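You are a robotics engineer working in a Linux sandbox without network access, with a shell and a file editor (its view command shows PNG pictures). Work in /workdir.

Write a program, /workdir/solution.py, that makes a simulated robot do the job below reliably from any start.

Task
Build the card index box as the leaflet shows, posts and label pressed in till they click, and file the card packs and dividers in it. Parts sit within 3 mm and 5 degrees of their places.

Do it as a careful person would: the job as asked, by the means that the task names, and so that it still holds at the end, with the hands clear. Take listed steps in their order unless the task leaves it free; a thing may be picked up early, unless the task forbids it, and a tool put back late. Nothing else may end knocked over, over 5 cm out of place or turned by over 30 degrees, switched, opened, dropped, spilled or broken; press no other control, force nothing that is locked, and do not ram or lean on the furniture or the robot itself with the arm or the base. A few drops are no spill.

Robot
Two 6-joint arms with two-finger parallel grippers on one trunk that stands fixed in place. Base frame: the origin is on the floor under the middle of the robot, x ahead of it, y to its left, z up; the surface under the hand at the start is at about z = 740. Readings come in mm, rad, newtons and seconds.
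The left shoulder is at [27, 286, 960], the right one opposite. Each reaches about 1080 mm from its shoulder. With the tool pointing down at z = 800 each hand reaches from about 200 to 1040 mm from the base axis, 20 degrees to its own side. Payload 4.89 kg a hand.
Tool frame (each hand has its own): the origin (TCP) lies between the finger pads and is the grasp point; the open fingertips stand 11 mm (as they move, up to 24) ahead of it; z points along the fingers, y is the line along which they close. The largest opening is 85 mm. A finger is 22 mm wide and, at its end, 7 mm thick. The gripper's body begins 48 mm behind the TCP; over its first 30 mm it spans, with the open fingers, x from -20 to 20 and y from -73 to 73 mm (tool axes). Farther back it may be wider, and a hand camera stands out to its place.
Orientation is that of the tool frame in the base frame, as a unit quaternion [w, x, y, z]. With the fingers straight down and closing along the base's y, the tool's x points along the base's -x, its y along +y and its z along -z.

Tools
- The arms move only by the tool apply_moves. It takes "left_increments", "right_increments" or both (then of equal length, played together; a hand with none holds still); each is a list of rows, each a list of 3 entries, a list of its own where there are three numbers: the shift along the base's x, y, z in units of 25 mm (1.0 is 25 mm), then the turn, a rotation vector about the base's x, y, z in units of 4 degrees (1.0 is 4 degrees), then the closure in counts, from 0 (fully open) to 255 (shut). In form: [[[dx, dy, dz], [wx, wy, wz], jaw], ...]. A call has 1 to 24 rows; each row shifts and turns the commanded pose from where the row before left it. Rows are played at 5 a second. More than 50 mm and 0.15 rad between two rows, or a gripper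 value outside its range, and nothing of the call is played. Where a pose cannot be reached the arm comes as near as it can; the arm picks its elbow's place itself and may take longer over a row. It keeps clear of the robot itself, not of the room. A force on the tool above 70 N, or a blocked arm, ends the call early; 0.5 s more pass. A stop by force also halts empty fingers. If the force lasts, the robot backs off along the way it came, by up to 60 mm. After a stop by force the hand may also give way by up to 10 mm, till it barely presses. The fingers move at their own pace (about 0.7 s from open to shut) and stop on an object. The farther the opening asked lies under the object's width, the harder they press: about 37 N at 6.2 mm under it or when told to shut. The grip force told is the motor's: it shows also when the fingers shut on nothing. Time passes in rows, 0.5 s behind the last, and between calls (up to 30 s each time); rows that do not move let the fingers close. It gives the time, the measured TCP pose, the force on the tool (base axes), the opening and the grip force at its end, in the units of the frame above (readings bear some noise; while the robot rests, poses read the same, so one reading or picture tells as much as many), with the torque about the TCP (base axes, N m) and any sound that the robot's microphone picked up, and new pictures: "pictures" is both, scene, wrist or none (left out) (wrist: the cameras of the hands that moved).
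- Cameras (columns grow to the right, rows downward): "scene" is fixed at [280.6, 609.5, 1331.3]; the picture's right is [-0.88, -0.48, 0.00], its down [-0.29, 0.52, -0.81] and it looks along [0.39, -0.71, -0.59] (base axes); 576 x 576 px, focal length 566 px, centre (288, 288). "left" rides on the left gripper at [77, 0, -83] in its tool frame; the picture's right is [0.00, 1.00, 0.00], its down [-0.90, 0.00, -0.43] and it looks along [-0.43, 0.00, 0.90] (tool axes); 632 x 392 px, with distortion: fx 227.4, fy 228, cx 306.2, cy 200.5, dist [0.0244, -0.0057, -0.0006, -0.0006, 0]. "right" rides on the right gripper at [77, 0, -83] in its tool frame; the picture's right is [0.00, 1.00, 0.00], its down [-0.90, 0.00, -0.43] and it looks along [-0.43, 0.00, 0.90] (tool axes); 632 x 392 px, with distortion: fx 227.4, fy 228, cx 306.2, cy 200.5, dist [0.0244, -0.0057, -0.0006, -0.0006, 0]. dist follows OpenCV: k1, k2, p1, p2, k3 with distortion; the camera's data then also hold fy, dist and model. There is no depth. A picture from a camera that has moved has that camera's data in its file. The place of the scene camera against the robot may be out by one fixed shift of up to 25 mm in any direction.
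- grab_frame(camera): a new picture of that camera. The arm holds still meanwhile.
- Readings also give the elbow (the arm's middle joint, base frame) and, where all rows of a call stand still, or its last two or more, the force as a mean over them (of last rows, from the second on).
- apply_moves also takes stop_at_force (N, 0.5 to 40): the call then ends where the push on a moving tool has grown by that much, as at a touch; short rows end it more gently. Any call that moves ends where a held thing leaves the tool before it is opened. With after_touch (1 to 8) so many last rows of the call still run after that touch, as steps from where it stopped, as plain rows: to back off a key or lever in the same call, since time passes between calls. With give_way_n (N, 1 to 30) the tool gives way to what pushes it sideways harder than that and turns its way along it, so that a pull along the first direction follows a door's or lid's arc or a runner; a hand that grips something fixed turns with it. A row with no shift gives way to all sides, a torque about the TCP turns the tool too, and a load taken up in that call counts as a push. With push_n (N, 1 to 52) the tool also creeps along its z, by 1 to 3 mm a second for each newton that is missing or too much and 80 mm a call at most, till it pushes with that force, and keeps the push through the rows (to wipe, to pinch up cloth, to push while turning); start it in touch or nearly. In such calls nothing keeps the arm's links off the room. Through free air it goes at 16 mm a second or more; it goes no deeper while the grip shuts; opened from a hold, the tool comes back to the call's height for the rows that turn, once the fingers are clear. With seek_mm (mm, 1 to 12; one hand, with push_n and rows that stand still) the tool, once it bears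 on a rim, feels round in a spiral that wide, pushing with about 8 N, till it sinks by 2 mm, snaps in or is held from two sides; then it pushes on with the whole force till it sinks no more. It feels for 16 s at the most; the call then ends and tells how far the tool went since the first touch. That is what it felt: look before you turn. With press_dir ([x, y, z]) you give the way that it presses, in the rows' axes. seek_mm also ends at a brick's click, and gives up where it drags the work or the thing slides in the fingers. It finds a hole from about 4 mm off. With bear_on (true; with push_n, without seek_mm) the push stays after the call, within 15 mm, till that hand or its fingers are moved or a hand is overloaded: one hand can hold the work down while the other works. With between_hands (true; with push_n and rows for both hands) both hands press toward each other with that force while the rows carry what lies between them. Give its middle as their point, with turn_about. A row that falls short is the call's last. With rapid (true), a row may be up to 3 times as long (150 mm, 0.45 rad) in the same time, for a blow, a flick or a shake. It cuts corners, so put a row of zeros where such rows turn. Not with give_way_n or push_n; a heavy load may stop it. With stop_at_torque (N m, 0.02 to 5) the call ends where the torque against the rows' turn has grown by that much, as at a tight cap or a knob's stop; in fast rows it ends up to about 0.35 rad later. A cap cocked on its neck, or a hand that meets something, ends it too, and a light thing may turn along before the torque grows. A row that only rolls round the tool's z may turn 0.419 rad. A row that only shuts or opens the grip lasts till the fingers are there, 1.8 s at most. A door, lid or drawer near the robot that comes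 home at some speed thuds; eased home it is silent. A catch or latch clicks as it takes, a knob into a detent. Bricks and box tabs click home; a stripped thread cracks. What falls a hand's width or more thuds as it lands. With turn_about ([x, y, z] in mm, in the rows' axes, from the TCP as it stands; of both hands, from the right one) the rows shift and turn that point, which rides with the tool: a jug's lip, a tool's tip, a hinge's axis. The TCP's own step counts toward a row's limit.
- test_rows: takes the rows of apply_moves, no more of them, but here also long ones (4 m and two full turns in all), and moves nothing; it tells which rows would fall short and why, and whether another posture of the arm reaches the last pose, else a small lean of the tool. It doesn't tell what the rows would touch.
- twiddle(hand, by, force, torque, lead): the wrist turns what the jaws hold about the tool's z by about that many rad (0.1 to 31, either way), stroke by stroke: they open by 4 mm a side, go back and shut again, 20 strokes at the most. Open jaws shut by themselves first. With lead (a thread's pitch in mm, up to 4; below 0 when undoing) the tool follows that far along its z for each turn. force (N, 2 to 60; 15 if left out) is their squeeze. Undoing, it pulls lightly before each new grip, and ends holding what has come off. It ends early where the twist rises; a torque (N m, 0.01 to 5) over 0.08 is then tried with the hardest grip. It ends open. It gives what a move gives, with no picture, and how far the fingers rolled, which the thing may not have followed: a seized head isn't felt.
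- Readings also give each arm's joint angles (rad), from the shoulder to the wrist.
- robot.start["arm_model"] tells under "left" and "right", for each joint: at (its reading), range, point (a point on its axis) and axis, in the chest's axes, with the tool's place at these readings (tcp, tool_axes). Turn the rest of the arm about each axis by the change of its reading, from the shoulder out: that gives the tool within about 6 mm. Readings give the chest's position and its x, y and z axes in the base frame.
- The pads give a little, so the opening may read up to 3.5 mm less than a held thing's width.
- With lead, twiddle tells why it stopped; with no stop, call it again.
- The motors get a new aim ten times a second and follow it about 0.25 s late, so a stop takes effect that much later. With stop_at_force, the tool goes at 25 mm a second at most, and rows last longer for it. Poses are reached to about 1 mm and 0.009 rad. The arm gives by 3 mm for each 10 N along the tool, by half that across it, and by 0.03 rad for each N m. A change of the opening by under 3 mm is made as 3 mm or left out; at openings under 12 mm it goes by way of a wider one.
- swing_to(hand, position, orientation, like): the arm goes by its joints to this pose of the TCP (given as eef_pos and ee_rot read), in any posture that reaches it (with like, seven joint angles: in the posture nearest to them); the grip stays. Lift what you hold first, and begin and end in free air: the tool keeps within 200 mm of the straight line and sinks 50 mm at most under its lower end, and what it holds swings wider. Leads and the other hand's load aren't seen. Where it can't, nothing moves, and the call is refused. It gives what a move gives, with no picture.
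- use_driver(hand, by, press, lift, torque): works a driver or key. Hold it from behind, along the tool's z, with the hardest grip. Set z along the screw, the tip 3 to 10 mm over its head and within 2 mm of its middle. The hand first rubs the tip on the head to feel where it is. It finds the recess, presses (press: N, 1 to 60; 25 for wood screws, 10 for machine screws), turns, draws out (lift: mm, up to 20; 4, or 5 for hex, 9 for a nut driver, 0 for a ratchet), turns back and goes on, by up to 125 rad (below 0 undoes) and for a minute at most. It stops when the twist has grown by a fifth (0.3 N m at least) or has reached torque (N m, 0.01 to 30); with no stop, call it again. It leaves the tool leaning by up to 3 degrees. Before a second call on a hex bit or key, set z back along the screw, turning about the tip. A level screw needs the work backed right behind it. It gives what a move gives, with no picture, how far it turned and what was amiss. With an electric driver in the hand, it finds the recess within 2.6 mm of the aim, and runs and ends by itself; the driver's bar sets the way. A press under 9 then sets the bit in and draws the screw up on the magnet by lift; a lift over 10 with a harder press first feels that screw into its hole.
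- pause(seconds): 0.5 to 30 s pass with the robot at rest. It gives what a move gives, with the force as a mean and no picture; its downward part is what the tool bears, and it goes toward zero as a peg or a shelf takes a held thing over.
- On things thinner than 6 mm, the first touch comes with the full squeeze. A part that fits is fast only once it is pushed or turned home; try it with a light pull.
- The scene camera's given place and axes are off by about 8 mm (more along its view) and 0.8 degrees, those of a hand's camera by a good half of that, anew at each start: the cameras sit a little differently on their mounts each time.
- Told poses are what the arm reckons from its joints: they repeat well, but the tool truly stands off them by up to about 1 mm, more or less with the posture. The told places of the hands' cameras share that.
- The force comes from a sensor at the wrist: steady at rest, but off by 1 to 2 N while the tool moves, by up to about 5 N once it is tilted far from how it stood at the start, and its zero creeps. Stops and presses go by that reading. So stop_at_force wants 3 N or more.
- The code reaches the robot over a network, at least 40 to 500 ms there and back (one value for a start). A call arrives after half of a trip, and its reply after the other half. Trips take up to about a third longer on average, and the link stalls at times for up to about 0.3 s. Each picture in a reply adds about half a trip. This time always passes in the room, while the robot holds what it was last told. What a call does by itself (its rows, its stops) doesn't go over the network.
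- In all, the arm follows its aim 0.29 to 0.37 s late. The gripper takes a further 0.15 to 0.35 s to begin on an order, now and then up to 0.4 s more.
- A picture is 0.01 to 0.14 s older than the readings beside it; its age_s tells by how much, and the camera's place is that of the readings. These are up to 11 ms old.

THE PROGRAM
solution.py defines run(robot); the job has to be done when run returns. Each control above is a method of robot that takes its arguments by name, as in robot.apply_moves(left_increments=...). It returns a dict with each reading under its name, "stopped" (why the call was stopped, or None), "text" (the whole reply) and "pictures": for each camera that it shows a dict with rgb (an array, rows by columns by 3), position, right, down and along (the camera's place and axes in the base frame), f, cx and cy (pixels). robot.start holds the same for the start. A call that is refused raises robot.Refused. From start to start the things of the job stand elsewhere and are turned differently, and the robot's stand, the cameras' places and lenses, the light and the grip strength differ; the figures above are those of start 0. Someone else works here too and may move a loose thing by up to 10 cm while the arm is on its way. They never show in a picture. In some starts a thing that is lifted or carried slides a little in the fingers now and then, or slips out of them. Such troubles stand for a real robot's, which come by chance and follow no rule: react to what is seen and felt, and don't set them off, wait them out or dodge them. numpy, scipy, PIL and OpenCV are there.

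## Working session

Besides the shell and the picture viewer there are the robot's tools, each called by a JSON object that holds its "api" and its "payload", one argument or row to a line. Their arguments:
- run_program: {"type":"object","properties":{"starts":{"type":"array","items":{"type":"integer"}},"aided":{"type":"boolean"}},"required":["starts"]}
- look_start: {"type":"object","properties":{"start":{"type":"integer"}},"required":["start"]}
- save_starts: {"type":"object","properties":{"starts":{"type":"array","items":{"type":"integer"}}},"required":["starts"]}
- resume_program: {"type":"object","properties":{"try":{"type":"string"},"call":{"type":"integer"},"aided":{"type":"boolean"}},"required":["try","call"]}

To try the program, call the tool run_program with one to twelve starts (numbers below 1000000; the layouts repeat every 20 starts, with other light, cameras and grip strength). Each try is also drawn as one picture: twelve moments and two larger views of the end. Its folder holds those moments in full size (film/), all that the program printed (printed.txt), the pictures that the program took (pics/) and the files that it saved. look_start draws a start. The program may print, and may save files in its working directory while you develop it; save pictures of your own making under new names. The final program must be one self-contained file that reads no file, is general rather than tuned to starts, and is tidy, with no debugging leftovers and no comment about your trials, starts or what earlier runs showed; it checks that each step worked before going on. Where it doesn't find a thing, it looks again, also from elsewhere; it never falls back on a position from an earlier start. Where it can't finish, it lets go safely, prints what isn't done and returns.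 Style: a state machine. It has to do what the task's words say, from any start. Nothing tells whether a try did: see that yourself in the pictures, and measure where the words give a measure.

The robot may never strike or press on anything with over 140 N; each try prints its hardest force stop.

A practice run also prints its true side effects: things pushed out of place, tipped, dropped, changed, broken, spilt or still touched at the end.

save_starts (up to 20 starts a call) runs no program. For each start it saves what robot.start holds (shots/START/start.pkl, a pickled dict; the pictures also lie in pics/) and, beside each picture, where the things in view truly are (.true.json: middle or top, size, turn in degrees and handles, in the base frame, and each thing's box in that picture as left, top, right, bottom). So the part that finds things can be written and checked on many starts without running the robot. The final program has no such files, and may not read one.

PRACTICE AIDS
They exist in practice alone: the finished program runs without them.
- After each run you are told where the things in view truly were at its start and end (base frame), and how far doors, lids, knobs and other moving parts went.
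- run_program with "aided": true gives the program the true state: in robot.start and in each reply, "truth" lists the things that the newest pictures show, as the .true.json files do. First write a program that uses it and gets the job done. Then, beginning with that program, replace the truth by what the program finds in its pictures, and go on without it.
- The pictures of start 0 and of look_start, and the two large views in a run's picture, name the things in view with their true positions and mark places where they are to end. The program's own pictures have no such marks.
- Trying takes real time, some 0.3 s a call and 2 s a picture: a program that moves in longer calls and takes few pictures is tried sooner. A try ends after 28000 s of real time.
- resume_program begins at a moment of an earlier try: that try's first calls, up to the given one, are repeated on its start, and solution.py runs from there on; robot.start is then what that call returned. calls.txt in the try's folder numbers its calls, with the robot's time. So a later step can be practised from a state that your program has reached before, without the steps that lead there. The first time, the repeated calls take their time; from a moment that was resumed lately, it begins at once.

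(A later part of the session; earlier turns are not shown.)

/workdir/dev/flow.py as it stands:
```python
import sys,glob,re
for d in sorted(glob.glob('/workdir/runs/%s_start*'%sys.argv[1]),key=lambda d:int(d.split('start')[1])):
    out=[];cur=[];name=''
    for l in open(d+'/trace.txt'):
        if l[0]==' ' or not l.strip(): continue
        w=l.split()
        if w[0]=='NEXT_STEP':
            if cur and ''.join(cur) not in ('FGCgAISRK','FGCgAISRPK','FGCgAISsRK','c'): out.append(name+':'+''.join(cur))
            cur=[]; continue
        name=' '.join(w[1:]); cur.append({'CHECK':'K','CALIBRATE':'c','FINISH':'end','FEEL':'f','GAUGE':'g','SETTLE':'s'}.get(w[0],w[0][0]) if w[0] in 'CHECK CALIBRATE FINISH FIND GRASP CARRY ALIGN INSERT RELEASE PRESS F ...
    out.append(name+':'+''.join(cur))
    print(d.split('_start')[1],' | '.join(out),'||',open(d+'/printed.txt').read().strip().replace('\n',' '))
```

{"api": "run_program", "payload": {
  "starts": [6,7,8,10,11,19],
  "aided": true
}}

```text
start 6: the program ran to its end; ended at 817 s after 421 calls; force stops 0; side effects: index side is still touched; picture: runs/016_start6/film.png
truly, at the start (base frame, mm): index box base middle [614.0, 23.0, 748.0], turned -155.0 degrees; short box panel middle [522.0, 255.0, 775.0], turned -90.0 degrees; long box panel middle [564.0, 255.0, 775.0], turned -90.0 degrees; short box panel middle [606.0, 255.0, 775.0], turned -90.0 degrees; red divider middle [645.0, 255.0, 795.0], turned -90.0 degrees; blue divider middle [687.0, 255.0, 795.0], turned -90.0 degrees; green divider middle [729.0, 255.0, 795.0], turned -90.0 degrees; pink card pack middle [716.0, -190.0, 784.0], turned -78.0 degrees; blue card pack middle [662.0, -202.0, 784.0], turned -78.0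 degrees; green card pack middle [680.0, -320.0, 778.0], turned -3.0 degrees; grooved corner post middle [532.0, -162.0, 780.0], turned -78.0 degrees; grooved corner post middle [542.0, -205.0, 780.0], turned -78.0 degrees; grooved corner post middle [551.0, -248.0, 780.0], turned -78.0 degrees; grooved corner post middle [560.0, -291.0, 780.0], turned -78.0 degrees; brass label holder middle [489.0, -238.0, 763.0], turned -78.0 degrees; panel rack middle [605.0, 255.0, 749.0], turned -90.0 degrees
truly, at the end (base frame, mm): index box base middle [614.0, 22.0, 748.0], turned -156.0 degrees; long box panel middle [643.0, -41.0, 785.0], turned -156.0 degrees; short box panel middle [686.0, 46.0, 785.0], turned -66.0 degrees; long box panel middle [592.0, 72.0, 785.0], turned -156.0 degrees; short box panel middle [554.0, -19.0, 863.0], turned 114.0 degrees; red divider middle [645.0, 255.0, 795.0], turned -90.0 degrees; blue divider middle [687.0, 255.0, 795.0], turned -90.0 degrees; green divider middle [729.0, 255.0, 795.0], turned -90.0 degrees; pink card pack middle [716.0, -190.0, 784.0], turned -78.0 degrees; blue card pack middle [662.0, -202.0, 784.0], turned -78.0 degrees; green card pack middle [680.0, -320.0, 778.0], turned -3.0 degrees; grooved corner post middle [711.0, -10.0, 782.0], turned -156.0 degrees; grooved corner post middle [575.0, -72.0, 782.0], turned -156.0 degrees; grooved corner post middle [660.0, 103.0, 782.0], turned -156.0 degrees; grooved corner post middle [524.0, 41.0, 782.0], turned -156.0 degrees; brass label holder middle [584.0, 90.0, 765.0], turned -156.0 degrees
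Stopped: the right panel does not go in.
cpu 13 s, 421 calls, 58 looks

start 7: the program ran to its end; ended at 900 s after 441 calls; force stops 0; side effects: none; picture: runs/016_start7/film.png
truly, at the start (base frame, mm): index box base middle [717.0, -81.0, 748.0], turned -117.0 degrees; long box panel middle [580.0, 155.0, 775.0], turned -90.0 degrees; short box panel middle [622.0, 155.0, 775.0], turned -90.0 degrees; long box panel middle [664.0, 155.0, 775.0], turned -90.0 degrees; short box panel middle [706.0, 155.0, 775.0], turned -90.0 degrees; red divider middle [745.0, 155.0, 795.0], turned -90.0 degrees; blue divider middle [787.0, 155.0, 795.0], turned -90.0 degrees; green divider middle [829.0, 155.0, 795.0], turned -90.0 degrees; pink card pack middle [819.0, -315.0, 784.0], turned -90.0 degrees; blue card pack middle [763.0, -315.0, 784.0], turned -90.0 degrees; green card pack middle [707.0, -315.0, 784.0], turned -90.0 degrees; grooved corner post middle [645.0, -249.0, 780.0], turned -90.0 degrees; grooved corner post middle [645.0, -293.0, 780.0], turned -90.0 degrees; grooved corner post middle [645.0, -337.0, 780.0], turned -90.0 degrees; grooved corner post middle [645.0, -381.0, 780.0], turned -90.0 degrees; brass label holder middle [587.0, -315.0, 763.0], turned -90.0 degrees
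truly, at the end (base frame, mm): index box base middle [717.0, -80.0, 748.0], turned -118.0 degrees; long box panel middle [778.0, -112.0, 785.0], turned -118.0 degrees; short box panel middle [759.0, -17.0, 785.0], turned -28.0 degrees; long box panel middle [669.0, -54.0, 785.0], turned -118.0 degrees; short box panel middle [689.0, -150.0, 785.0], turned 152.0 degrees; red divider middle [745.0, 155.0, 795.0], turned -90.0 degrees; blue divider middle [714.0, -79.0, 797.0], turned -118.0 degrees; green divider middle [745.0, -94.0, 797.0], turned -118.0 degrees; pink card pack middle [696.0, -68.0, 790.0], turned -118.0 degrees; blue card pack middle [727.0, -86.0, 790.0], turned -118.0 degrees; green card pack middle [759.0, -101.0, 790.0], turned -118.0 degrees; grooved corner post middle [814.0, -46.0, 782.0], turned -118.0 degrees; grooved corner post middle [743.0, -178.0, 782.0], turned -118.0 degrees; grooved corner post middle [704.0, 12.0, 782.0], turned -118.0 degrees; grooved corner post middle [634.0, -120.0, 782.0], turned -118.0 degrees; brass label holder middle [651.0, -45.0, 765.0], turned -118.0 degrees
Stopped: the dividers do not stay upright.
cpu 22 s, 441 calls, 80 looks

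start 8: the program ran to its end; ended at 1310 s after 712 calls; force stops 0; side effects: index divider blue is still touched; picture: runs/016_start8/film.png
truly, at the start (base frame, mm): index box base middle [628.0, 9.0, 748.0], turned -101.0 degrees; long box panel middle [543.0, 258.0, 775.0], turned -90.0 degrees; short box panel middle [585.0, 258.0, 775.0], turned -90.0 degrees; long box panel middle [627.0, 258.0, 775.0], turned -90.0 degrees; short box panel middle [669.0, 258.0, 775.0], turned -90.0 degrees; red divider middle [707.0, 258.0, 795.0], turned -90.0 degrees; blue divider middle [750.0, 258.0, 795.0], turned -90.0 degrees; green divider middle [792.0, 258.0, 795.0], turned -90.0 degrees; pink card pack middle [769.0, -215.0, 784.0], turned -90.0 degrees; blue card pack middle [713.0, -215.0, 784.0], turned -90.0 degrees; green card pack middle [657.0, -215.0, 784.0], turned -90.0 degrees; grooved corner post middle [595.0, -149.0, 780.0], turned -90.0 degrees; grooved corner post middle [595.0, -193.0, 780.0], turned -90.0 degrees; grooved corner post middle [595.0, -237.0, 780.0], turned -90.0 degrees; grooved corner post middle [595.0, -281.0, 780.0], turned -90.0 degrees; brass label holder middle [537.0, -215.0, 763.0], turned -90.0 degrees
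truly, at the end (base frame, mm): index box base middle [627.0, 10.0, 748.0], turned -101.0 degrees; long box panel middle [695.0, -4.0, 785.0], turned -101.0 degrees; short box panel middle [648.0, 82.0, 785.0], turned -11.0 degrees; long box panel middle [574.0, 20.0, 785.0], turned -101.0 degrees; short box panel middle [620.0, -65.0, 785.0], turned 169.0 degrees; red divider middle [705.0, 258.0, 795.0], turned -90.0 degrees; blue divider middle [615.0, -34.0, 880.0], turned -101.0 degrees; green divider middle [659.0, 4.0, 797.0], turned -101.0 degrees; pink card pack middle [769.0, -215.0, 784.0], turned -90.0 degrees; blue card pack middle [639.0, 8.0, 790.0], turned -101.0 degrees; green card pack middle [674.0, 1.0, 790.0], turned -101.0 degrees; grooved corner post middle [710.0, 70.0, 782.0], turned -101.0 degrees; grooved corner post middle [681.0, -77.0, 782.0], turned -101.0 degrees; grooved corner post middle [588.0, 94.0, 782.0], turned -101.0 degrees; grooved corner post middle [559.0, -53.0, 782.0], turned -101.0 degrees; brass label holder middle [554.0, 24.0, 765.0], turned -101.0 degrees
Stopped: the blue divider does not go in.
cpu 34 s, 712 calls, 111 looks

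start 10: the program ran to its end; ended at 992 s after 482 calls; force stops 0; side effects: none; picture: runs/016_start10/film.png
truly, at the start (base frame, mm): index box base middle [681.0, -61.0, 748.0], turned -94.0 degrees; long box panel middle [580.0, 205.0, 775.0], turned -90.0 degrees; short box panel middle [622.0, 205.0, 775.0], turned -90.0 degrees; long box panel middle [664.0, 205.0, 775.0], turned -90.0 degrees; short box panel middle [706.0, 205.0, 775.0], turned -90.0 degrees; red divider middle [745.0, 205.0, 795.0], turned -90.0 degrees; blue divider middle [787.0, 205.0, 795.0], turned -90.0 degrees; green divider middle [829.0, 205.0, 795.0], turned -90.0 degrees; pink card pack middle [819.0, -265.0, 784.0], turned -90.0 degrees; blue card pack middle [763.0, -265.0, 784.0], turned -90.0 degrees; green card pack middle [707.0, -265.0, 784.0], turned -90.0 degrees; grooved corner post middle [645.0, -199.0, 780.0], turned -90.0 degrees; grooved corner post middle [645.0, -243.0, 780.0], turned -90.0 degrees; grooved corner post middle [645.0, -287.0, 780.0], turned -90.0 degrees; grooved corner post middle [645.0, -331.0, 780.0], turned -90.0 degrees; brass label holder middle [587.0, -265.0, 763.0], turned -90.0 degrees
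truly, at the end (base frame, mm): index box base middle [681.0, -62.0, 748.0], turned -95.0 degrees; long box panel middle [750.0, -68.0, 785.0], turned -95.0 degrees; short box panel middle [695.0, 12.0, 785.0], turned -5.0 degrees; long box panel middle [627.0, -57.0, 785.0], turned -95.0 degrees; short box panel middle [681.0, -137.0, 785.0], turned 175.0 degrees; red divider middle [745.0, 205.0, 795.0], turned -90.0 degrees; blue divider middle [678.0, -62.0, 797.0], turned -95.0 degrees; green divider middle [713.0, -65.0, 797.0], turned -95.0 degrees; pink card pack middle [655.0, -59.0, 790.0], turned -95.0 degrees; blue card pack middle [692.0, -63.0, 790.0], turned -95.0 degrees; green card pack middle [727.0, -66.0, 790.0], turned -95.0 degrees; grooved corner post middle [756.0, 7.0, 782.0], turned -95.0 degrees; grooved corner post middle [743.0, -142.0, 782.0], turned -94.0 degrees; grooved corner post middle [633.0, 18.0, 782.0], turned -95.0 degrees; grooved corner post middle [620.0, -132.0, 782.0], turned -95.0 degrees; brass label holder middle [606.0, -55.0, 765.0], turned -95.0 degrees
Stopped: the dividers do not stay upright.
cpu 38 s, 482 calls, 108 looks

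start 11: the program ran to its end; ended at 698 s after 357 calls; force stops 0; side effects: none; picture: runs/016_start11/film.png
truly, at the start (base frame, mm): index box base middle [669.0, 14.0, 748.0], turned 178.0 degrees; long box panel middle [530.0, 255.0, 775.0], turned -90.0 degrees; short box panel middle [572.0, 255.0, 775.0], turned -90.0 degrees; long box panel middle [614.0, 255.0, 775.0], turned -90.0 degrees; short box panel middle [656.0, 255.0, 775.0], turned -90.0 degrees; red divider middle [695.0, 255.0, 795.0], turned -90.0 degrees; blue divider middle [737.0, 255.0, 795.0], turned -90.0 degrees; green divider middle [779.0, 255.0, 795.0], turned -90.0 degrees; pink card pack middle [769.0, -215.0, 784.0], turned -90.0 degrees; blue card pack middle [713.0, -215.0, 784.0], turned -90.0 degrees; green card pack middle [657.0, -215.0, 784.0], turned -90.0 degrees; grooved corner post middle [595.0, -149.0, 780.0], turned -90.0 degrees; grooved corner post middle [595.0, -193.0, 780.0], turned -90.0 degrees; grooved corner post middle [595.0, -237.0, 780.0], turned -90.0 degrees; grooved corner post middle [595.0, -281.0, 780.0], turned -90.0 degrees; brass label holder middle [537.0, -215.0, 763.0], turned -90.0 degrees
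truly, at the end (base frame, mm): index box base middle [669.0, 14.0, 748.0], turned 178.0 degrees; long box panel middle [667.0, -56.0, 785.0], turned 178.0 degrees; short box panel middle [743.0, 4.0, 785.0], turned -92.0 degrees; long box panel middle [670.0, 68.0, 785.0], turned 178.0 degrees; short box panel middle [593.0, 8.0, 785.0], turned 88.0 degrees; red divider middle [695.0, 255.0, 795.0], turned -90.0 degrees; blue divider middle [737.0, 255.0, 795.0], turned -90.0 degrees; green divider middle [668.0, -19.0, 797.0], turned 178.0 degrees; pink card pack middle [769.0, -215.0, 784.0], turned -90.0 degrees; blue card pack middle [713.0, -215.0, 784.0], turned -90.0 degrees; green card pack middle [668.0, -34.0, 790.0], turned 179.0 degrees; grooved corner post middle [742.0, -58.0, 782.0], turned 178.0 degrees; grooved corner post middle [592.0, -54.0, 782.0], turned 179.0 degrees; grooved corner post middle [745.0, 66.0, 782.0], turned 179.0 degrees; grooved corner post middle [595.0, 70.0, 782.0], turned 178.0 degrees; brass label holder middle [671.0, 88.0, 765.0], turned 178.0 degrees
Stopped: the dividers do not stay upright.
cpu 17 s, 357 calls, 70 looks

start 19: the program ran to its end; ended at 1022 s after 433 calls; force stops 0; side effects: none; picture: runs/016_start19/film.png
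truly, at the start (base frame, mm): index box base middle [732.0, -54.0, 748.0], turned -166.0 degrees; long box panel middle [630.0, 205.0, 775.0], turned -90.0 degrees; short box panel middle [672.0, 205.0, 775.0], turned -90.0 degrees; long box panel middle [714.0, 205.0, 775.0], turned -90.0 degrees; short box panel middle [756.0, 205.0, 775.0], turned -90.0 degrees; red divider middle [795.0, 205.0, 795.0], turned -90.0 degrees; blue divider middle [837.0, 205.0, 795.0], turned -90.0 degrees; green divider middle [879.0, 205.0, 795.0], turned -90.0 degrees; pink card pack middle [869.0, -265.0, 784.0], turned -90.0 degrees; blue card pack middle [813.0, -265.0, 784.0], turned -90.0 degrees; green card pack middle [757.0, -265.0, 784.0], turned -90.0 degrees; grooved corner post middle [695.0, -199.0, 780.0], turned -90.0 degrees; grooved corner post middle [695.0, -243.0, 780.0], turned -90.0 degrees; grooved corner post middle [695.0, -287.0, 780.0], turned -90.0 degrees; grooved corner post middle [695.0, -331.0, 780.0], turned -90.0 degrees; brass label holder middle [637.0, -265.0, 763.0], turned -90.0 degrees
truly, at the end (base frame, mm): index box base middle [733.0, -54.0, 748.0], turned -166.0 degrees; long box panel middle [750.0, -122.0, 785.0], turned -166.0 degrees; short box panel middle [807.0, -43.0, 785.0], turned -76.0 degrees; long box panel middle [720.0, -2.0, 785.0], turned -166.0 degrees; short box panel middle [662.0, -80.0, 785.0], turned 104.0 degrees; red divider middle [795.0, 205.0, 795.0], turned -90.0 degrees; blue divider middle [732.0, -51.0, 797.0], turned -166.0 degrees; green divider middle [741.0, -85.0, 797.0], turned -166.0 degrees; pink card pack middle [728.0, -31.0, 790.0], turned -166.0 degrees; blue card pack middle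 [736.0, -65.0, 790.0], turned -166.0 degrees; green card pack middle [744.0, -100.0, 790.0], turned -166.0 degrees; grooved corner post middle [823.0, -103.0, 782.0], turned -165.0 degrees; grooved corner post middle [678.0, -140.0, 782.0], turned -166.0 degrees; grooved corner post middle [792.0, 17.0, 782.0], turned -165.0 degrees; grooved corner post middle [647.0, -20.0, 782.0], turned -166.0 degrees; brass label holder middle [714.0, 18.0, 765.0], turned -166.0 degrees
Stopped: the dividers do not stay upright.
cpu 22 s, 433 calls, 82 looks
```

```bash
cd /workdir; python3 dev/flow.py 016; grep -h '  lean ' runs/016*/trace.txt | cut -c1-100 | head -70
```

```text
6 post 2:FGCgAIfSRPK | front panel:FGCgAIfSRK | left panel:FGCgAIfSRK | right panel:FGCgAIfCgAIfCgAIfSCgCgCg || Stopped: the right panel does not go in. cpu 13 s, 421 calls, 58 looks
7 post 1:FGCgAIfSRPK | post 2:FGCgAIfSRPK | post 3:FGCgAIfSRPK | label holder:FGCgAIfSRK | right panel:FGCgAIfSRK | green divider:FGCgAIfSsRK | green divider:FGsRK | green divider:FGsRK | green divider:FGsRK | green divider:FGsRK || Stopped: the dividers do not stay upright. cpu 22 s, 441 calls, 80 looks
8 post 1:FGCgAIfSRPK | post 2:FGCgAIfSRPK | post 3:FGCgAIfSRPK | post 4:FGCgAIfSRPK | label holder:FGCgAIfSRK | back panel:FGCgAISCgAISCgAISRK | left panel:FG(lost)FGCgAISRK | right panel:FGCgAIfSRK | blue pack:FG(lost)FFFFFFGCgCgAISRK | green divider:FGsRK | green divider:FGsRK | green divider:FGsRK | blue divider:FGC(lost)FG(lost)FG(lost)FG(lost)FFFFGCgAIfCgAIfCgAIfCgAIfCgAIfCgAIf || Stopped: the blue divider does not go in. cpu 34 s, 712 calls, 111 looks
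10 post 1:FGCgAIfSRPK | right panel:FGCgAIfSRK | green divider:FGsRK | green divider:FGsRK | pink pack:FFFFFFFFFFFGCgAISRK | green divider:FGsRK || Stopped: the dividers do not stay upright. cpu 38 s, 482 calls, 108 looks
11 green divider:FGsRK | green divider:FGsRK | green divider:FGsRK | green divider:FGsRK | green divider:FGsRK || Stopped: the dividers do not stay upright. cpu 17 s, 357 calls, 70 looks
19 post 2:FGCgAIfSRPK | post 3:FGCgAIfSRPK | post 4:FGCgAIfSRPK | green divider:FGsRK | green divider:FGsRK | blue divider:FGsRK | blue divider:FGsRK | blue divider:FGsRK || Stopped: the dividers do not stay upright. cpu 22 s, 433 calls, 82 looks
    lean green divider 3.75 sup 0.86 0.54 [ 1.3  0.   0.1 -0.1  4. ]
    lean green divider 1.50 sup 0.83 0.56 [ 1.3  0.7  0.1 -0.1  2. ]
    lean green divider 3.75 sup 0.70 0.47 [ 0.4  0.7  0.1 -0.   4. ]
    lean green divider 2.00 sup 0.64 0.36 [ 1.2  0.3  0.  -0.1  2. ]
    lean green divider 2.00 sup 0.38 0.71 [ 0.9  0.4  0.  -0.1  2. ]
    lean blue divider 1.75 sup 0.91 0.53 [ 1.   0.5  0.  -0.1  2. ]
    lean green divider 3.75 sup 0.79 0.29 [ 0.5 -0.2  0.1 -0.   2. ]
    lean blue divider 4.25 sup 0.60 0.72 [ 0.5  1.4  0.2 -0.   5. ]
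    lean green divider 3.75 sup 0.74 0.46 [ 1.1  0.   0.1 -0.1  4. ]
    lean blue divider 4.25 sup 0.70 0.63 [ 1.1  0.6  0.2 -0.1  5. ]
    lean green divider 4.25 sup 0.77 0.62 [-0.8 -1.5 -0.  -0.2  4. ]
    lean green divider 4.25 sup 0.78 0.85 [-0.8 -1.5 -0.  -0.2  4. ]
    lean green divider 4.25 sup 0.74 0.78 [-0.7 -1.5 -0.  -0.2  4. ]
    lean green divider 4.25 sup 0.79 0.80 [-0.6 -1.6 -0.  -0.2  4. ]
    lean green divider 4.25 sup 0.78 0.82 [-0.6 -1.6 -0.  -0.2  4. ]
    lean green divider 4.25 sup 0.79 0.79 [-0.6 -1.7 -0.  -0.2  4. ]
    lean green divider 4.25 sup 0.85 0.58 [ 0.3 -1.   0.1 -0.2  4. ]
    lean green divider 2.00 sup 0.78 0.55 [ 0.  -0.3  0.  -0.1  2. ]
    lean green divider 3.75 sup 0.68 0.43 [-1.4 -0.6  0.1 -0.2  4. ]
    lean green divider 1.75 sup 0.79 0.46 [-0.3 -0.9  0.  -0.2  2. ]
    lean green divider 1.75 sup 0.85 0.51 [-0.  -0.9  0.  -0.2  2. ]
    lean blue divider 2.25 sup 0.89 0.35 [ 1.3 -0.6  0.1 -0.2  2. ]
    lean green divider 1.75 sup 0.88 0.54 [-1.  -1.5 -0.  -0.2  2. ]
    lean blue divider 3.75 sup 0.82 0.70 [-0.4 -1.   0.  -0.2  4. ]
    lean green divider 1.75 sup 0.89 0.50 [ 0.1 -0.3  0.  -0.2  2. ]
    lean blue divider 3.75 sup 0.89 0.75 [ 0.5 -0.8  0.1 -0.2  4. ]
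    lean green divider 1.75 sup 0.85 0.54 [ 0.1 -0.3  0.  -0.2  2. ]
    lean blue divider 3.75 sup 0.90 0.79 [ 0.5 -0.8  0.1 -0.2  4. ]
    lean green divider 2.25 sup 0.89 0.46 [ 0.1 -0.3  0.  -0.2  2. ]
    lean blue divider 3.75 sup 0.91 0.79 [ 0.5 -0.5  0.1 -0.2  4. ]
    lean green divider 3.50 sup 0.88 0.56 [-0.6 -0.1  0.1 -0.   4. ]
    lean green divider 1.50 sup 0.87 0.52 [ 0.8 -0.1  0.  -0.   2. ]
    lean green divider 3.75 sup 0.85 0.62 [-0.3  0.3  0.1 -0.1  4. ]
    lean green divider 3.50 sup 0.79 0.64 [-0.6 -0.2  0.1 -0.   4. ]
    lean green divider 2.50 sup 0.76 0.64 [-1.1 -0.7  0.  -0.   2. ]
    lean green divider 2.75 sup 0.60 0.67 [-1.4 -0.7  0.  -0.   3. ]
    lean blue divider 1.75 sup 0.94 0.60 [-0.5  0.3  0.  -0.   2. ]
    lean green divider 3.50 sup 0.60 0.48 [-0.5 -0.8  0.  -0.   3. ]
    lean blue divider 4.00 sup 0.69 0.62 [ 0.8  0.5  0.1 -0.   5. ]
    lean green divider 2.00 sup 0.79 0.53 [-0.8 -0.2  0.  -0.   2. ]
    lean blue divider 4.50 sup 0.73 0.58 [ 0.5 -0.3  0.1 -0.   5. ]
    lean green divider 1.25 sup 0.70 0.49 [ 0.4  0.1  0.  -0.   2. ]
    lean green divider 3.75 sup 0.59 0.43 [1.1 0.9 0.2 0.  5. ]
    lean green divider 5.00 sup 0.64 0.64 [-1.1 -0.3  0.1 -0.1  5. ]
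    lean green divider 5.00 sup 0.77 0.60 [-0.9 -0.1  0.1 -0.   5. ]
    lean green divider 1.75 sup 0.70 0.43 [-0.7  0.4  0.  -0.   2. ]
```

```bash
cd /workdir; ls; ls src dev runs | head -100; wc -l src/*.py dev/*.py
```

```text
dev
pics
runs
shots
solution.py
src
start0
dev:
brief.py
build.sh
cam.py
draw.py
ev.py
ev1.py
ev2.py
fit0.py
flow.py
he0.py
hook.py
lib.py
pnp.pkl
rect.py
show.py
t1.py
t2.py
t3.py
t4.py
tstat.py
x1.py
x2.py
x3.py
xlib.py

runs:
002_start1
003_start9
004_start9
005_start9
006_start0
007_start0
007_start1
007_start10
007_start12
007_start13
007_start16
007_start17
007_start19
007_start2
007_start3
007_start4
007_start6
008_start0
009_start0
010_start0
010_start21
011_start0
011_start1
011_start2
012_start0
012_start1
012_start2
012_start3
012_start4
012_start5
013_start5
014_start5
015_start10
015_start11
015_start6
015_start7
015_start8
015_start9
016_start10
016_start11
016_start19
016_start6
016_start7
016_start8

src:
a_geometry.py
b_shapes.py
c_vision.py
d_kit.py
e_hand.py
f_job.py
   69 src/a_geometry.py
  173 src/b_shapes.py
  293 src/c_vision.py
   85 src/d_kit.py
  108 src/e_hand.py
  441 src/f_job.py
   12 dev/brief.py
    9 dev/cam.py
   19 dev/draw.py
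   58 dev/ev.py
    2 dev/ev1.py
   21 dev/ev2.py
   72 dev/fit0.py
   12 dev/flow.py
   34 dev/he0.py
   88 dev/hook.py
   25 dev/lib.py
   36 dev/rect.py
    6 dev/show.py
   36 dev/t1.py
   31 dev/t2.py
   36 dev/t3.py
   28 dev/t4.py
   20 dev/tstat.py
   25 dev/x1.py
   26 dev/x2.py
   23 dev/x3.py
   33 dev/xlib.py
 1821 total
```

```bash
cd /workdir; cat src/a_geometry.py src/b_shapes.py src/d_kit.py
```

```text
import copy
import math
from dataclasses import dataclass
from enum import Enum, auto

import cv2
import numpy as np
from scipy.ndimage import gaussian_filter1d, maximum_filter1d
from scipy.optimize import least_squares
from scipy.spatial.transform import Rotation
from scipy.stats import qmc

# --------------------------------------------------------------------------
# Poses: 4 x 4 matrices, in millimetres and radians
# --------------------------------------------------------------------------

DEG = math.pi / 180
EX, EY, EZ = np.eye(3)
DOWN = np.diag([-1.0, 1.0, -1.0, 1.0])  # fingers down, hand camera on the robot's side


def shift(x=0.0, y=0.0, z=0.0):
    pose = np.eye(4)
    pose[:3, 3] = x, y, z
    return pose


def turn(x=0.0, y=0.0, z=0.0):
    pose = np.eye(4)
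    pose[:3, :3] = Rotation.from_rotvec([x, y, z]).as_matrix()
    return pose


def from_vector(vector):
    return shift(*vector[:3]) @ turn(*vector[3:])


def to_vector(pose):
    return np.r_[pose[:3, 3], Rotation.from_matrix(pose[:3, :3]).as_rotvec()]


def inverse(pose):
    result = np.eye(4)
    result[:3, :3] = pose[:3, :3].T
    result[:3, 3] = -pose[:3, :3].T @ pose[:3, 3]
    return result


def transform(pose, points):
    return np.asarray(points, float) @ pose[:3, :3].T + pose[:3, 3]


def heading(pose):
    return math.atan2(pose[1, 0], pose[0, 0])


def levelled(pose, z):
    """The pose set upright at height z."""
    return shift(pose[0, 3], pose[1, 3], z) @ turn(z=heading(pose))


def wrap(angle):
    return (angle + math.pi) % (2 * math.pi) - math.pi


def length(vector):
    return float(np.linalg.norm(vector))


# --------------------------------------------------------------------------
# Shapes of the kit.  Each has its origin in the middle of its foot, x along
# its length, y from front to back and z up.
# --------------------------------------------------------------------------

class Shape:
    """The edges that a camera can see of a thing, and the boxes that hide others."""

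    def __init__(self, size, spacing):
        self.size = np.array(size, float)
        self.spacing = spacing
        self.boxes = []
        self.rows = []

    def edge(self, a, b, face1, face2, dark=(0, 0, 0), marked=False):
        """Samples along an edge between two faces.  `dark` points to its darker side;
        a marked edge shows even where it is no outline."""
        a, b = np.array(a, float), np.array(b, float)
        span = length(b - a)
        margin = min(1.0, span / 4)
        count = max(2, round((span - 2 * margin) / self.spacing))
        for at in margin + (span - 2 * margin) * (np.arange(count) + 0.5) / count:
            self.rows.append(np.r_[a + (b - a) * at / span, (b - a) / span, face1, face2, dark, marked])

    def box(self, low, high):
        self.boxes.append((np.array(low, float), np.array(high, float)))

    def prism(self, outline, axis, low, high, dark=False):
        """The edges of an anticlockwise outline drawn out along z (axis 2) or y (axis 1)."""
        plane = np.array([EX, EY if axis == 2 else EZ])
        along = np.eye(3)[axis]
        outline = np.array(outline, float)
        sides = np.roll(outline, -1, 0) - outline
        normals = np.c_[sides[:, 1], -sides[:, 0]] / np.linalg.norm(sides, axis=1)[:, None]
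        for i, (corner, side, normal) in enumerate(zip(outline @ plane, sides @ plane, normals @ plane)):
            for level, cap in ((low, -along), (high, along)):
                start = corner + level * along
                self.edge(start, start + side, cap, normal, -(cap + normal) * dark)
            before = normals[i - 1] @ plane
            if before @ side < 0:
                self.edge(corner + low * along, corner + high * along, before, normal, -(before + normal) * dark)

    def block(self, dark=False):
        x, y, z = self.size
        self.box((-x / 2, -y / 2, 0), (x / 2, y / 2, z))
        self.prism(rectangle(0, 0, x, y), 2, 0, z, dark)

    def hole(self, x, y, width, depth, marked=True):
        corners = np.c_[rectangle(x, y, width, depth), np.full(4, self.size[2])]
        for a, b in zip(corners, np.roll(corners, -1, 0)):
            if length(b - a) > 3:
                inward = np.cross(EZ, b - a) / length(b - a)
                self.edge(a, b, EZ, EZ, inward, marked)

    def done(self):
        rows = np.array(self.rows)
        self.points, self.tangents, self.face1, self.face2, self.dark = np.split(rows[:, :15], 5, axis=1)
        self.marked = rows[:, 15] > 0
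        low, high = self.boxes[0]
        self.inner = low + (high - low) * (0.1 + 0.8 * qmc.Sobol(3, seed=0).random(64))
        return self


def rectangle(x, y, width, depth):
    return np.array([[-1, -1], [1, -1], [1, 1], [-1, 1]]) * [width / 2, depth / 2] + [x, y]


BASE_TOP = 16.0
RACK_FLOOR, SOCKET_FLOOR, BAY_FLOOR = 6.0, 8.0, 12.0  # heights at which the parts stand
POST_X, POST_FRONT, POST_BACK = 75.0, -54.6, 69.6
LABEL_Y = -74.7
SLIT_Y = (29.5, -6.6, -42.6)
BAY_Y = (47.5, 11.4, -24.6)
TAB_FOOT = 80.0
BAND_WIDTH = 26.0


def base_shape():
    shape = Shape((178, 167, BASE_TOP), 2.5)
    shape.block(dark=True)
    for x in (-POST_X, POST_X):
        for y in (POST_FRONT, POST_BACK):
            shape.hole(x, y, 16.3, 16.3)
    shape.hole(0, LABEL_Y, 50.3, 5.3)
    for slit, bay in zip(SLIT_Y, BAY_Y):
        shape.hole(0, slit, 128.4, 2.4)
        shape.hole(0, bay, 129, 24, marked=False)
    return shape.done()


def rack_shape(height, parts):
    shape = Shape((170, 290, height), 3)
    shape.block(dark=True)
    for part in parts:
        shape.hole(*part.slot[:2, 3], *(part.shape.size[:2] + part.kind.slack))
    return shape.done()


def post_shape():
    shape = Shape((16, 16, 68), 1.5)
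    side = np.array([[-8, -8], [-1.85, -8], [-1.85, -4], [1.85, -4], [1.85, -8]])
    quarter = np.array([[0, 1], [-1, 0]])
    outline = np.vstack([side @ np.linalg.matrix_power(quarter, i) for i in range(4)])
    shape.prism(outline, 2, 0, 68)
    shape.box((-4, -4, 0), (4, 4, 68))
    for corner in rectangle(0, 0, 2, 2):
        low, high = np.sort([corner * 1.85, corner * 8], axis=0)
        shape.box((*low, 0), (*high, 68))
    return shape.done()


def plate_shape(size, spacing):
    shape = Shape(size, spacing)
    shape.block()
    return shape.done()


def divider_shape(tab):
    shape = Shape((127, 2, 98), 2.5)
    outline = [(-63.5, 0), (63.5, 0), (63.5, TAB_FOOT), (tab + 21.5, TAB_FOOT), (tab + 18.5, 98),
               (tab - 18.5, 98), (tab - 21.5, TAB_FOOT), (-63.5, TAB_FOOT)]
    shape.prism([p for p, q in zip(outline, outline[1:] + outline[:1]) if p != q], 1, -1, 1)
    shape.box((-63.5, -1, 0), (63.5, 1, TAB_FOOT))
    shape.box((tab - 18.5, -1, TAB_FOOT), (tab + 18.5, 1, 98))
    return shape.done()


def pack_shape():
    shape = Shape((127, 22, 76), 3)
    shape.block()
    for x in (-BAND_WIDTH / 2, BAND_WIDTH / 2):
        shape.edge((x, -11, 76), (x, 11, 76), EZ, EZ, marked=True)
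        for side in (-1, 1):
            shape.edge((x, 11 * side, 0), (x, 11 * side, 76), EY * side, EY * side, marked=True)
    return shape.done()


def fingertip_reach(gap):
    """How far the fingertips stand ahead of the TCP at this opening."""
    return math.sqrt(57.15 ** 2 - (gap / 2 - 6) ** 2) - 33.0


def gripper_boxes(gap):
    tip = fingertip_reach(gap)
    boxes = [((-21, -70, -110), (21, 70, -36))]
    for side in (-1, 1):
        for x, near, far, top, bottom in ((11, 0, 7, -38, 0), (10, 7, 14, -38, -4), (18, 1, 22, -60, -37),
                                          (15, 14, 42, -75, -40), (15, 30, 62, -110, -58)):
            low, high = sorted((side * (gap / 2 + near), side * (gap / 2 + far)))
            boxes.append(((-x, low, tip + top), (x, high, tip + bottom)))
    return [(np.array(low, float), np.array(high, float)) for low, high in boxes]


class Body:
    """A thing of the job.  Its pose is kept in the frame of what holds it: a rack, the
    base, a hand, or nothing (the room)."""

    def __init__(self, name, shape, paint=None, parent=None, local=None):
        self.name, self.shape, self.paint, self.parent, self.local = name, shape, paint, parent, local

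    @property
    def known(self):
        return self.local is not None and (not isinstance(self.parent, Body) or self.parent.known)

    @property
    def pose(self):
        return self.local if self.parent is None else self.parent.pose @ self.local

    def attach(self, parent, pose):
        self.parent = parent
        self.local = pose if parent is None else inverse(parent.pose) @ pose


# --------------------------------------------------------------------------
# The kit, and the steps of the leaflet
# --------------------------------------------------------------------------

TABLE = 740.0

# Chroma of each colour, against that of the table.
PAINT = {"base": (0.21, -0.11), "post": (0.31, -0.45), "label": (0.15, -0.35), "panel": (0.08, -0.16),
         "green pack": (-0.24, -0.31), "blue pack": (-0.21, 0.23), "pink pack": (0.34, 0.12),
         "green divider": (-0.72, -0.46), "blue divider": (-0.35, 0.65), "red divider": (0.8, 0.0)}


@dataclass(frozen=True)
class Kind:
    """How the parts of one kind are handled."""
    side: str  # the hand that fetches them
    depth: float  # how far the fingertips reach below the top
    opening: float  # of the fingers on the way to the part
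    entry: float  # height over the seat at which the part meets what guides it
    push: float  # N with which it is slid in
    slack: tuple  # by how much its slot in the rack is longer and wider
    sway: float  # how far it may lean in a slot
    lean: float = 0.0  # it goes in leaning forward, which leaves room for the finger behind it
    pitch: float = 0.0  # it goes in with one corner first
    clicks: bool = False


POST = Kind("right", 22, 32, 8, 6, (1.5, 1.5), 0.01, clicks=True)
LABEL = Kind("right", 14, 22, 8, 6, (1.5, 1.0), 0.03, clicks=True)
PANEL = Kind("left", 17, 20, 60, 7, (2.0, 0.6), 0.05)
PACK = Kind("right", 11, 36, 4, 5, (4.0, 4.0), 0.005, lean=3.5 * DEG)
DIVIDER = Kind("left", 14, 28, 8, 4, (2.0, 0.6), 0.05, pitch=5 * DEG)


class Part(Body):
    """A part, with its slot in a rack and its seat in the base."""

    def __init__(self, name, kind, shape, paint, rack, slot, seat, grip_x=0.0):
        super().__init__(name, shape, np.array(PAINT[paint]), rack, shift(*slot, RACK_FLOOR))
        self.kind, self.rack, self.slot, self.seat, self.grip_x = kind, rack, self.local, seat, grip_x
        self.done = False


class Kit:
    def __init__(self):
        self.base = Body("base", base_shape(), np.array(PAINT["base"]))
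        self.card_rack = Body("card rack", None)
        self.panel_rack = Body("panel rack", None)
        self.parts = [*self.posts(), self.label(), *self.panels(), *self.cards()]
        for rack, height in ((self.card_rack, 14), (self.panel_rack, 18)):
            rack.shape = rack_shape(height, self.on(rack))
        self.bodies = [self.base, self.card_rack, self.panel_rack, *self.parts]

    def posts(self):
        corners = [(x, y) for y in (POST_BACK, POST_FRONT) for x in (-POST_X, POST_X)]
        for number, (slot_x, (x, y)) in enumerate(zip((-66, -22, 22, 66), corners), 1):
            yield Part(f"post {number}", POST, post_shape(), "post", self.card_rack, (slot_x, -60),
                       shift(x, y, SOCKET_FLOOR))

    def label(self):
        return Part("label holder", LABEL, plate_shape((50, 5, 34), 1.5), "label", self.card_rack, (0, -118),
                    shift(0, LABEL_Y, SOCKET_FLOOR))

    def panels(self):
        middle = (POST_FRONT + POST_BACK) / 2
        for name, span, slot_y, seat in (("back", 141, -126, shift(0, POST_BACK, BASE_TOP)),
                                         ("front", 141, -42, shift(0, POST_FRONT, BASE_TOP)),
                                         ("left", 115, -84, shift(-POST_X, middle, BASE_TOP) @ turn(z=90 * DEG)),
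                                         ("right", 115, 0, shift(POST_X, middle, BASE_TOP) @ turn(z=-90 * DEG))):
            yield Part(f"{name} panel", PANEL, plate_shape((span, 3, 58), 2.5), "panel", self.panel_rack,
                       (0, slot_y), seat)

    def cards(self):
        """From the back to the front: a pack, then the divider before it."""
        for row, (pack, divider) in enumerate((("green", "green"), ("blue", "blue"), ("pink", "red"))):
            pack, divider, tab = f"{pack} pack", f"{divider} divider", 42 * (1 - row)
            yield Part(pack, PACK, pack_shape(), pack, self.card_rack, (0, 2 + 56 * row),
                       shift(0, BAY_Y[row], BAY_FLOOR), grip_x=42 if row == 2 else 0)
            yield Part(divider, DIVIDER, divider_shape(tab), divider, self.panel_rack, (0, 126 - 42 * row),
                       shift(0, SLIT_Y[row], SOCKET_FLOOR), grip_x=tab)

    def on(self, holder):
        return [part for part in self.parts if part.parent is holder]
```

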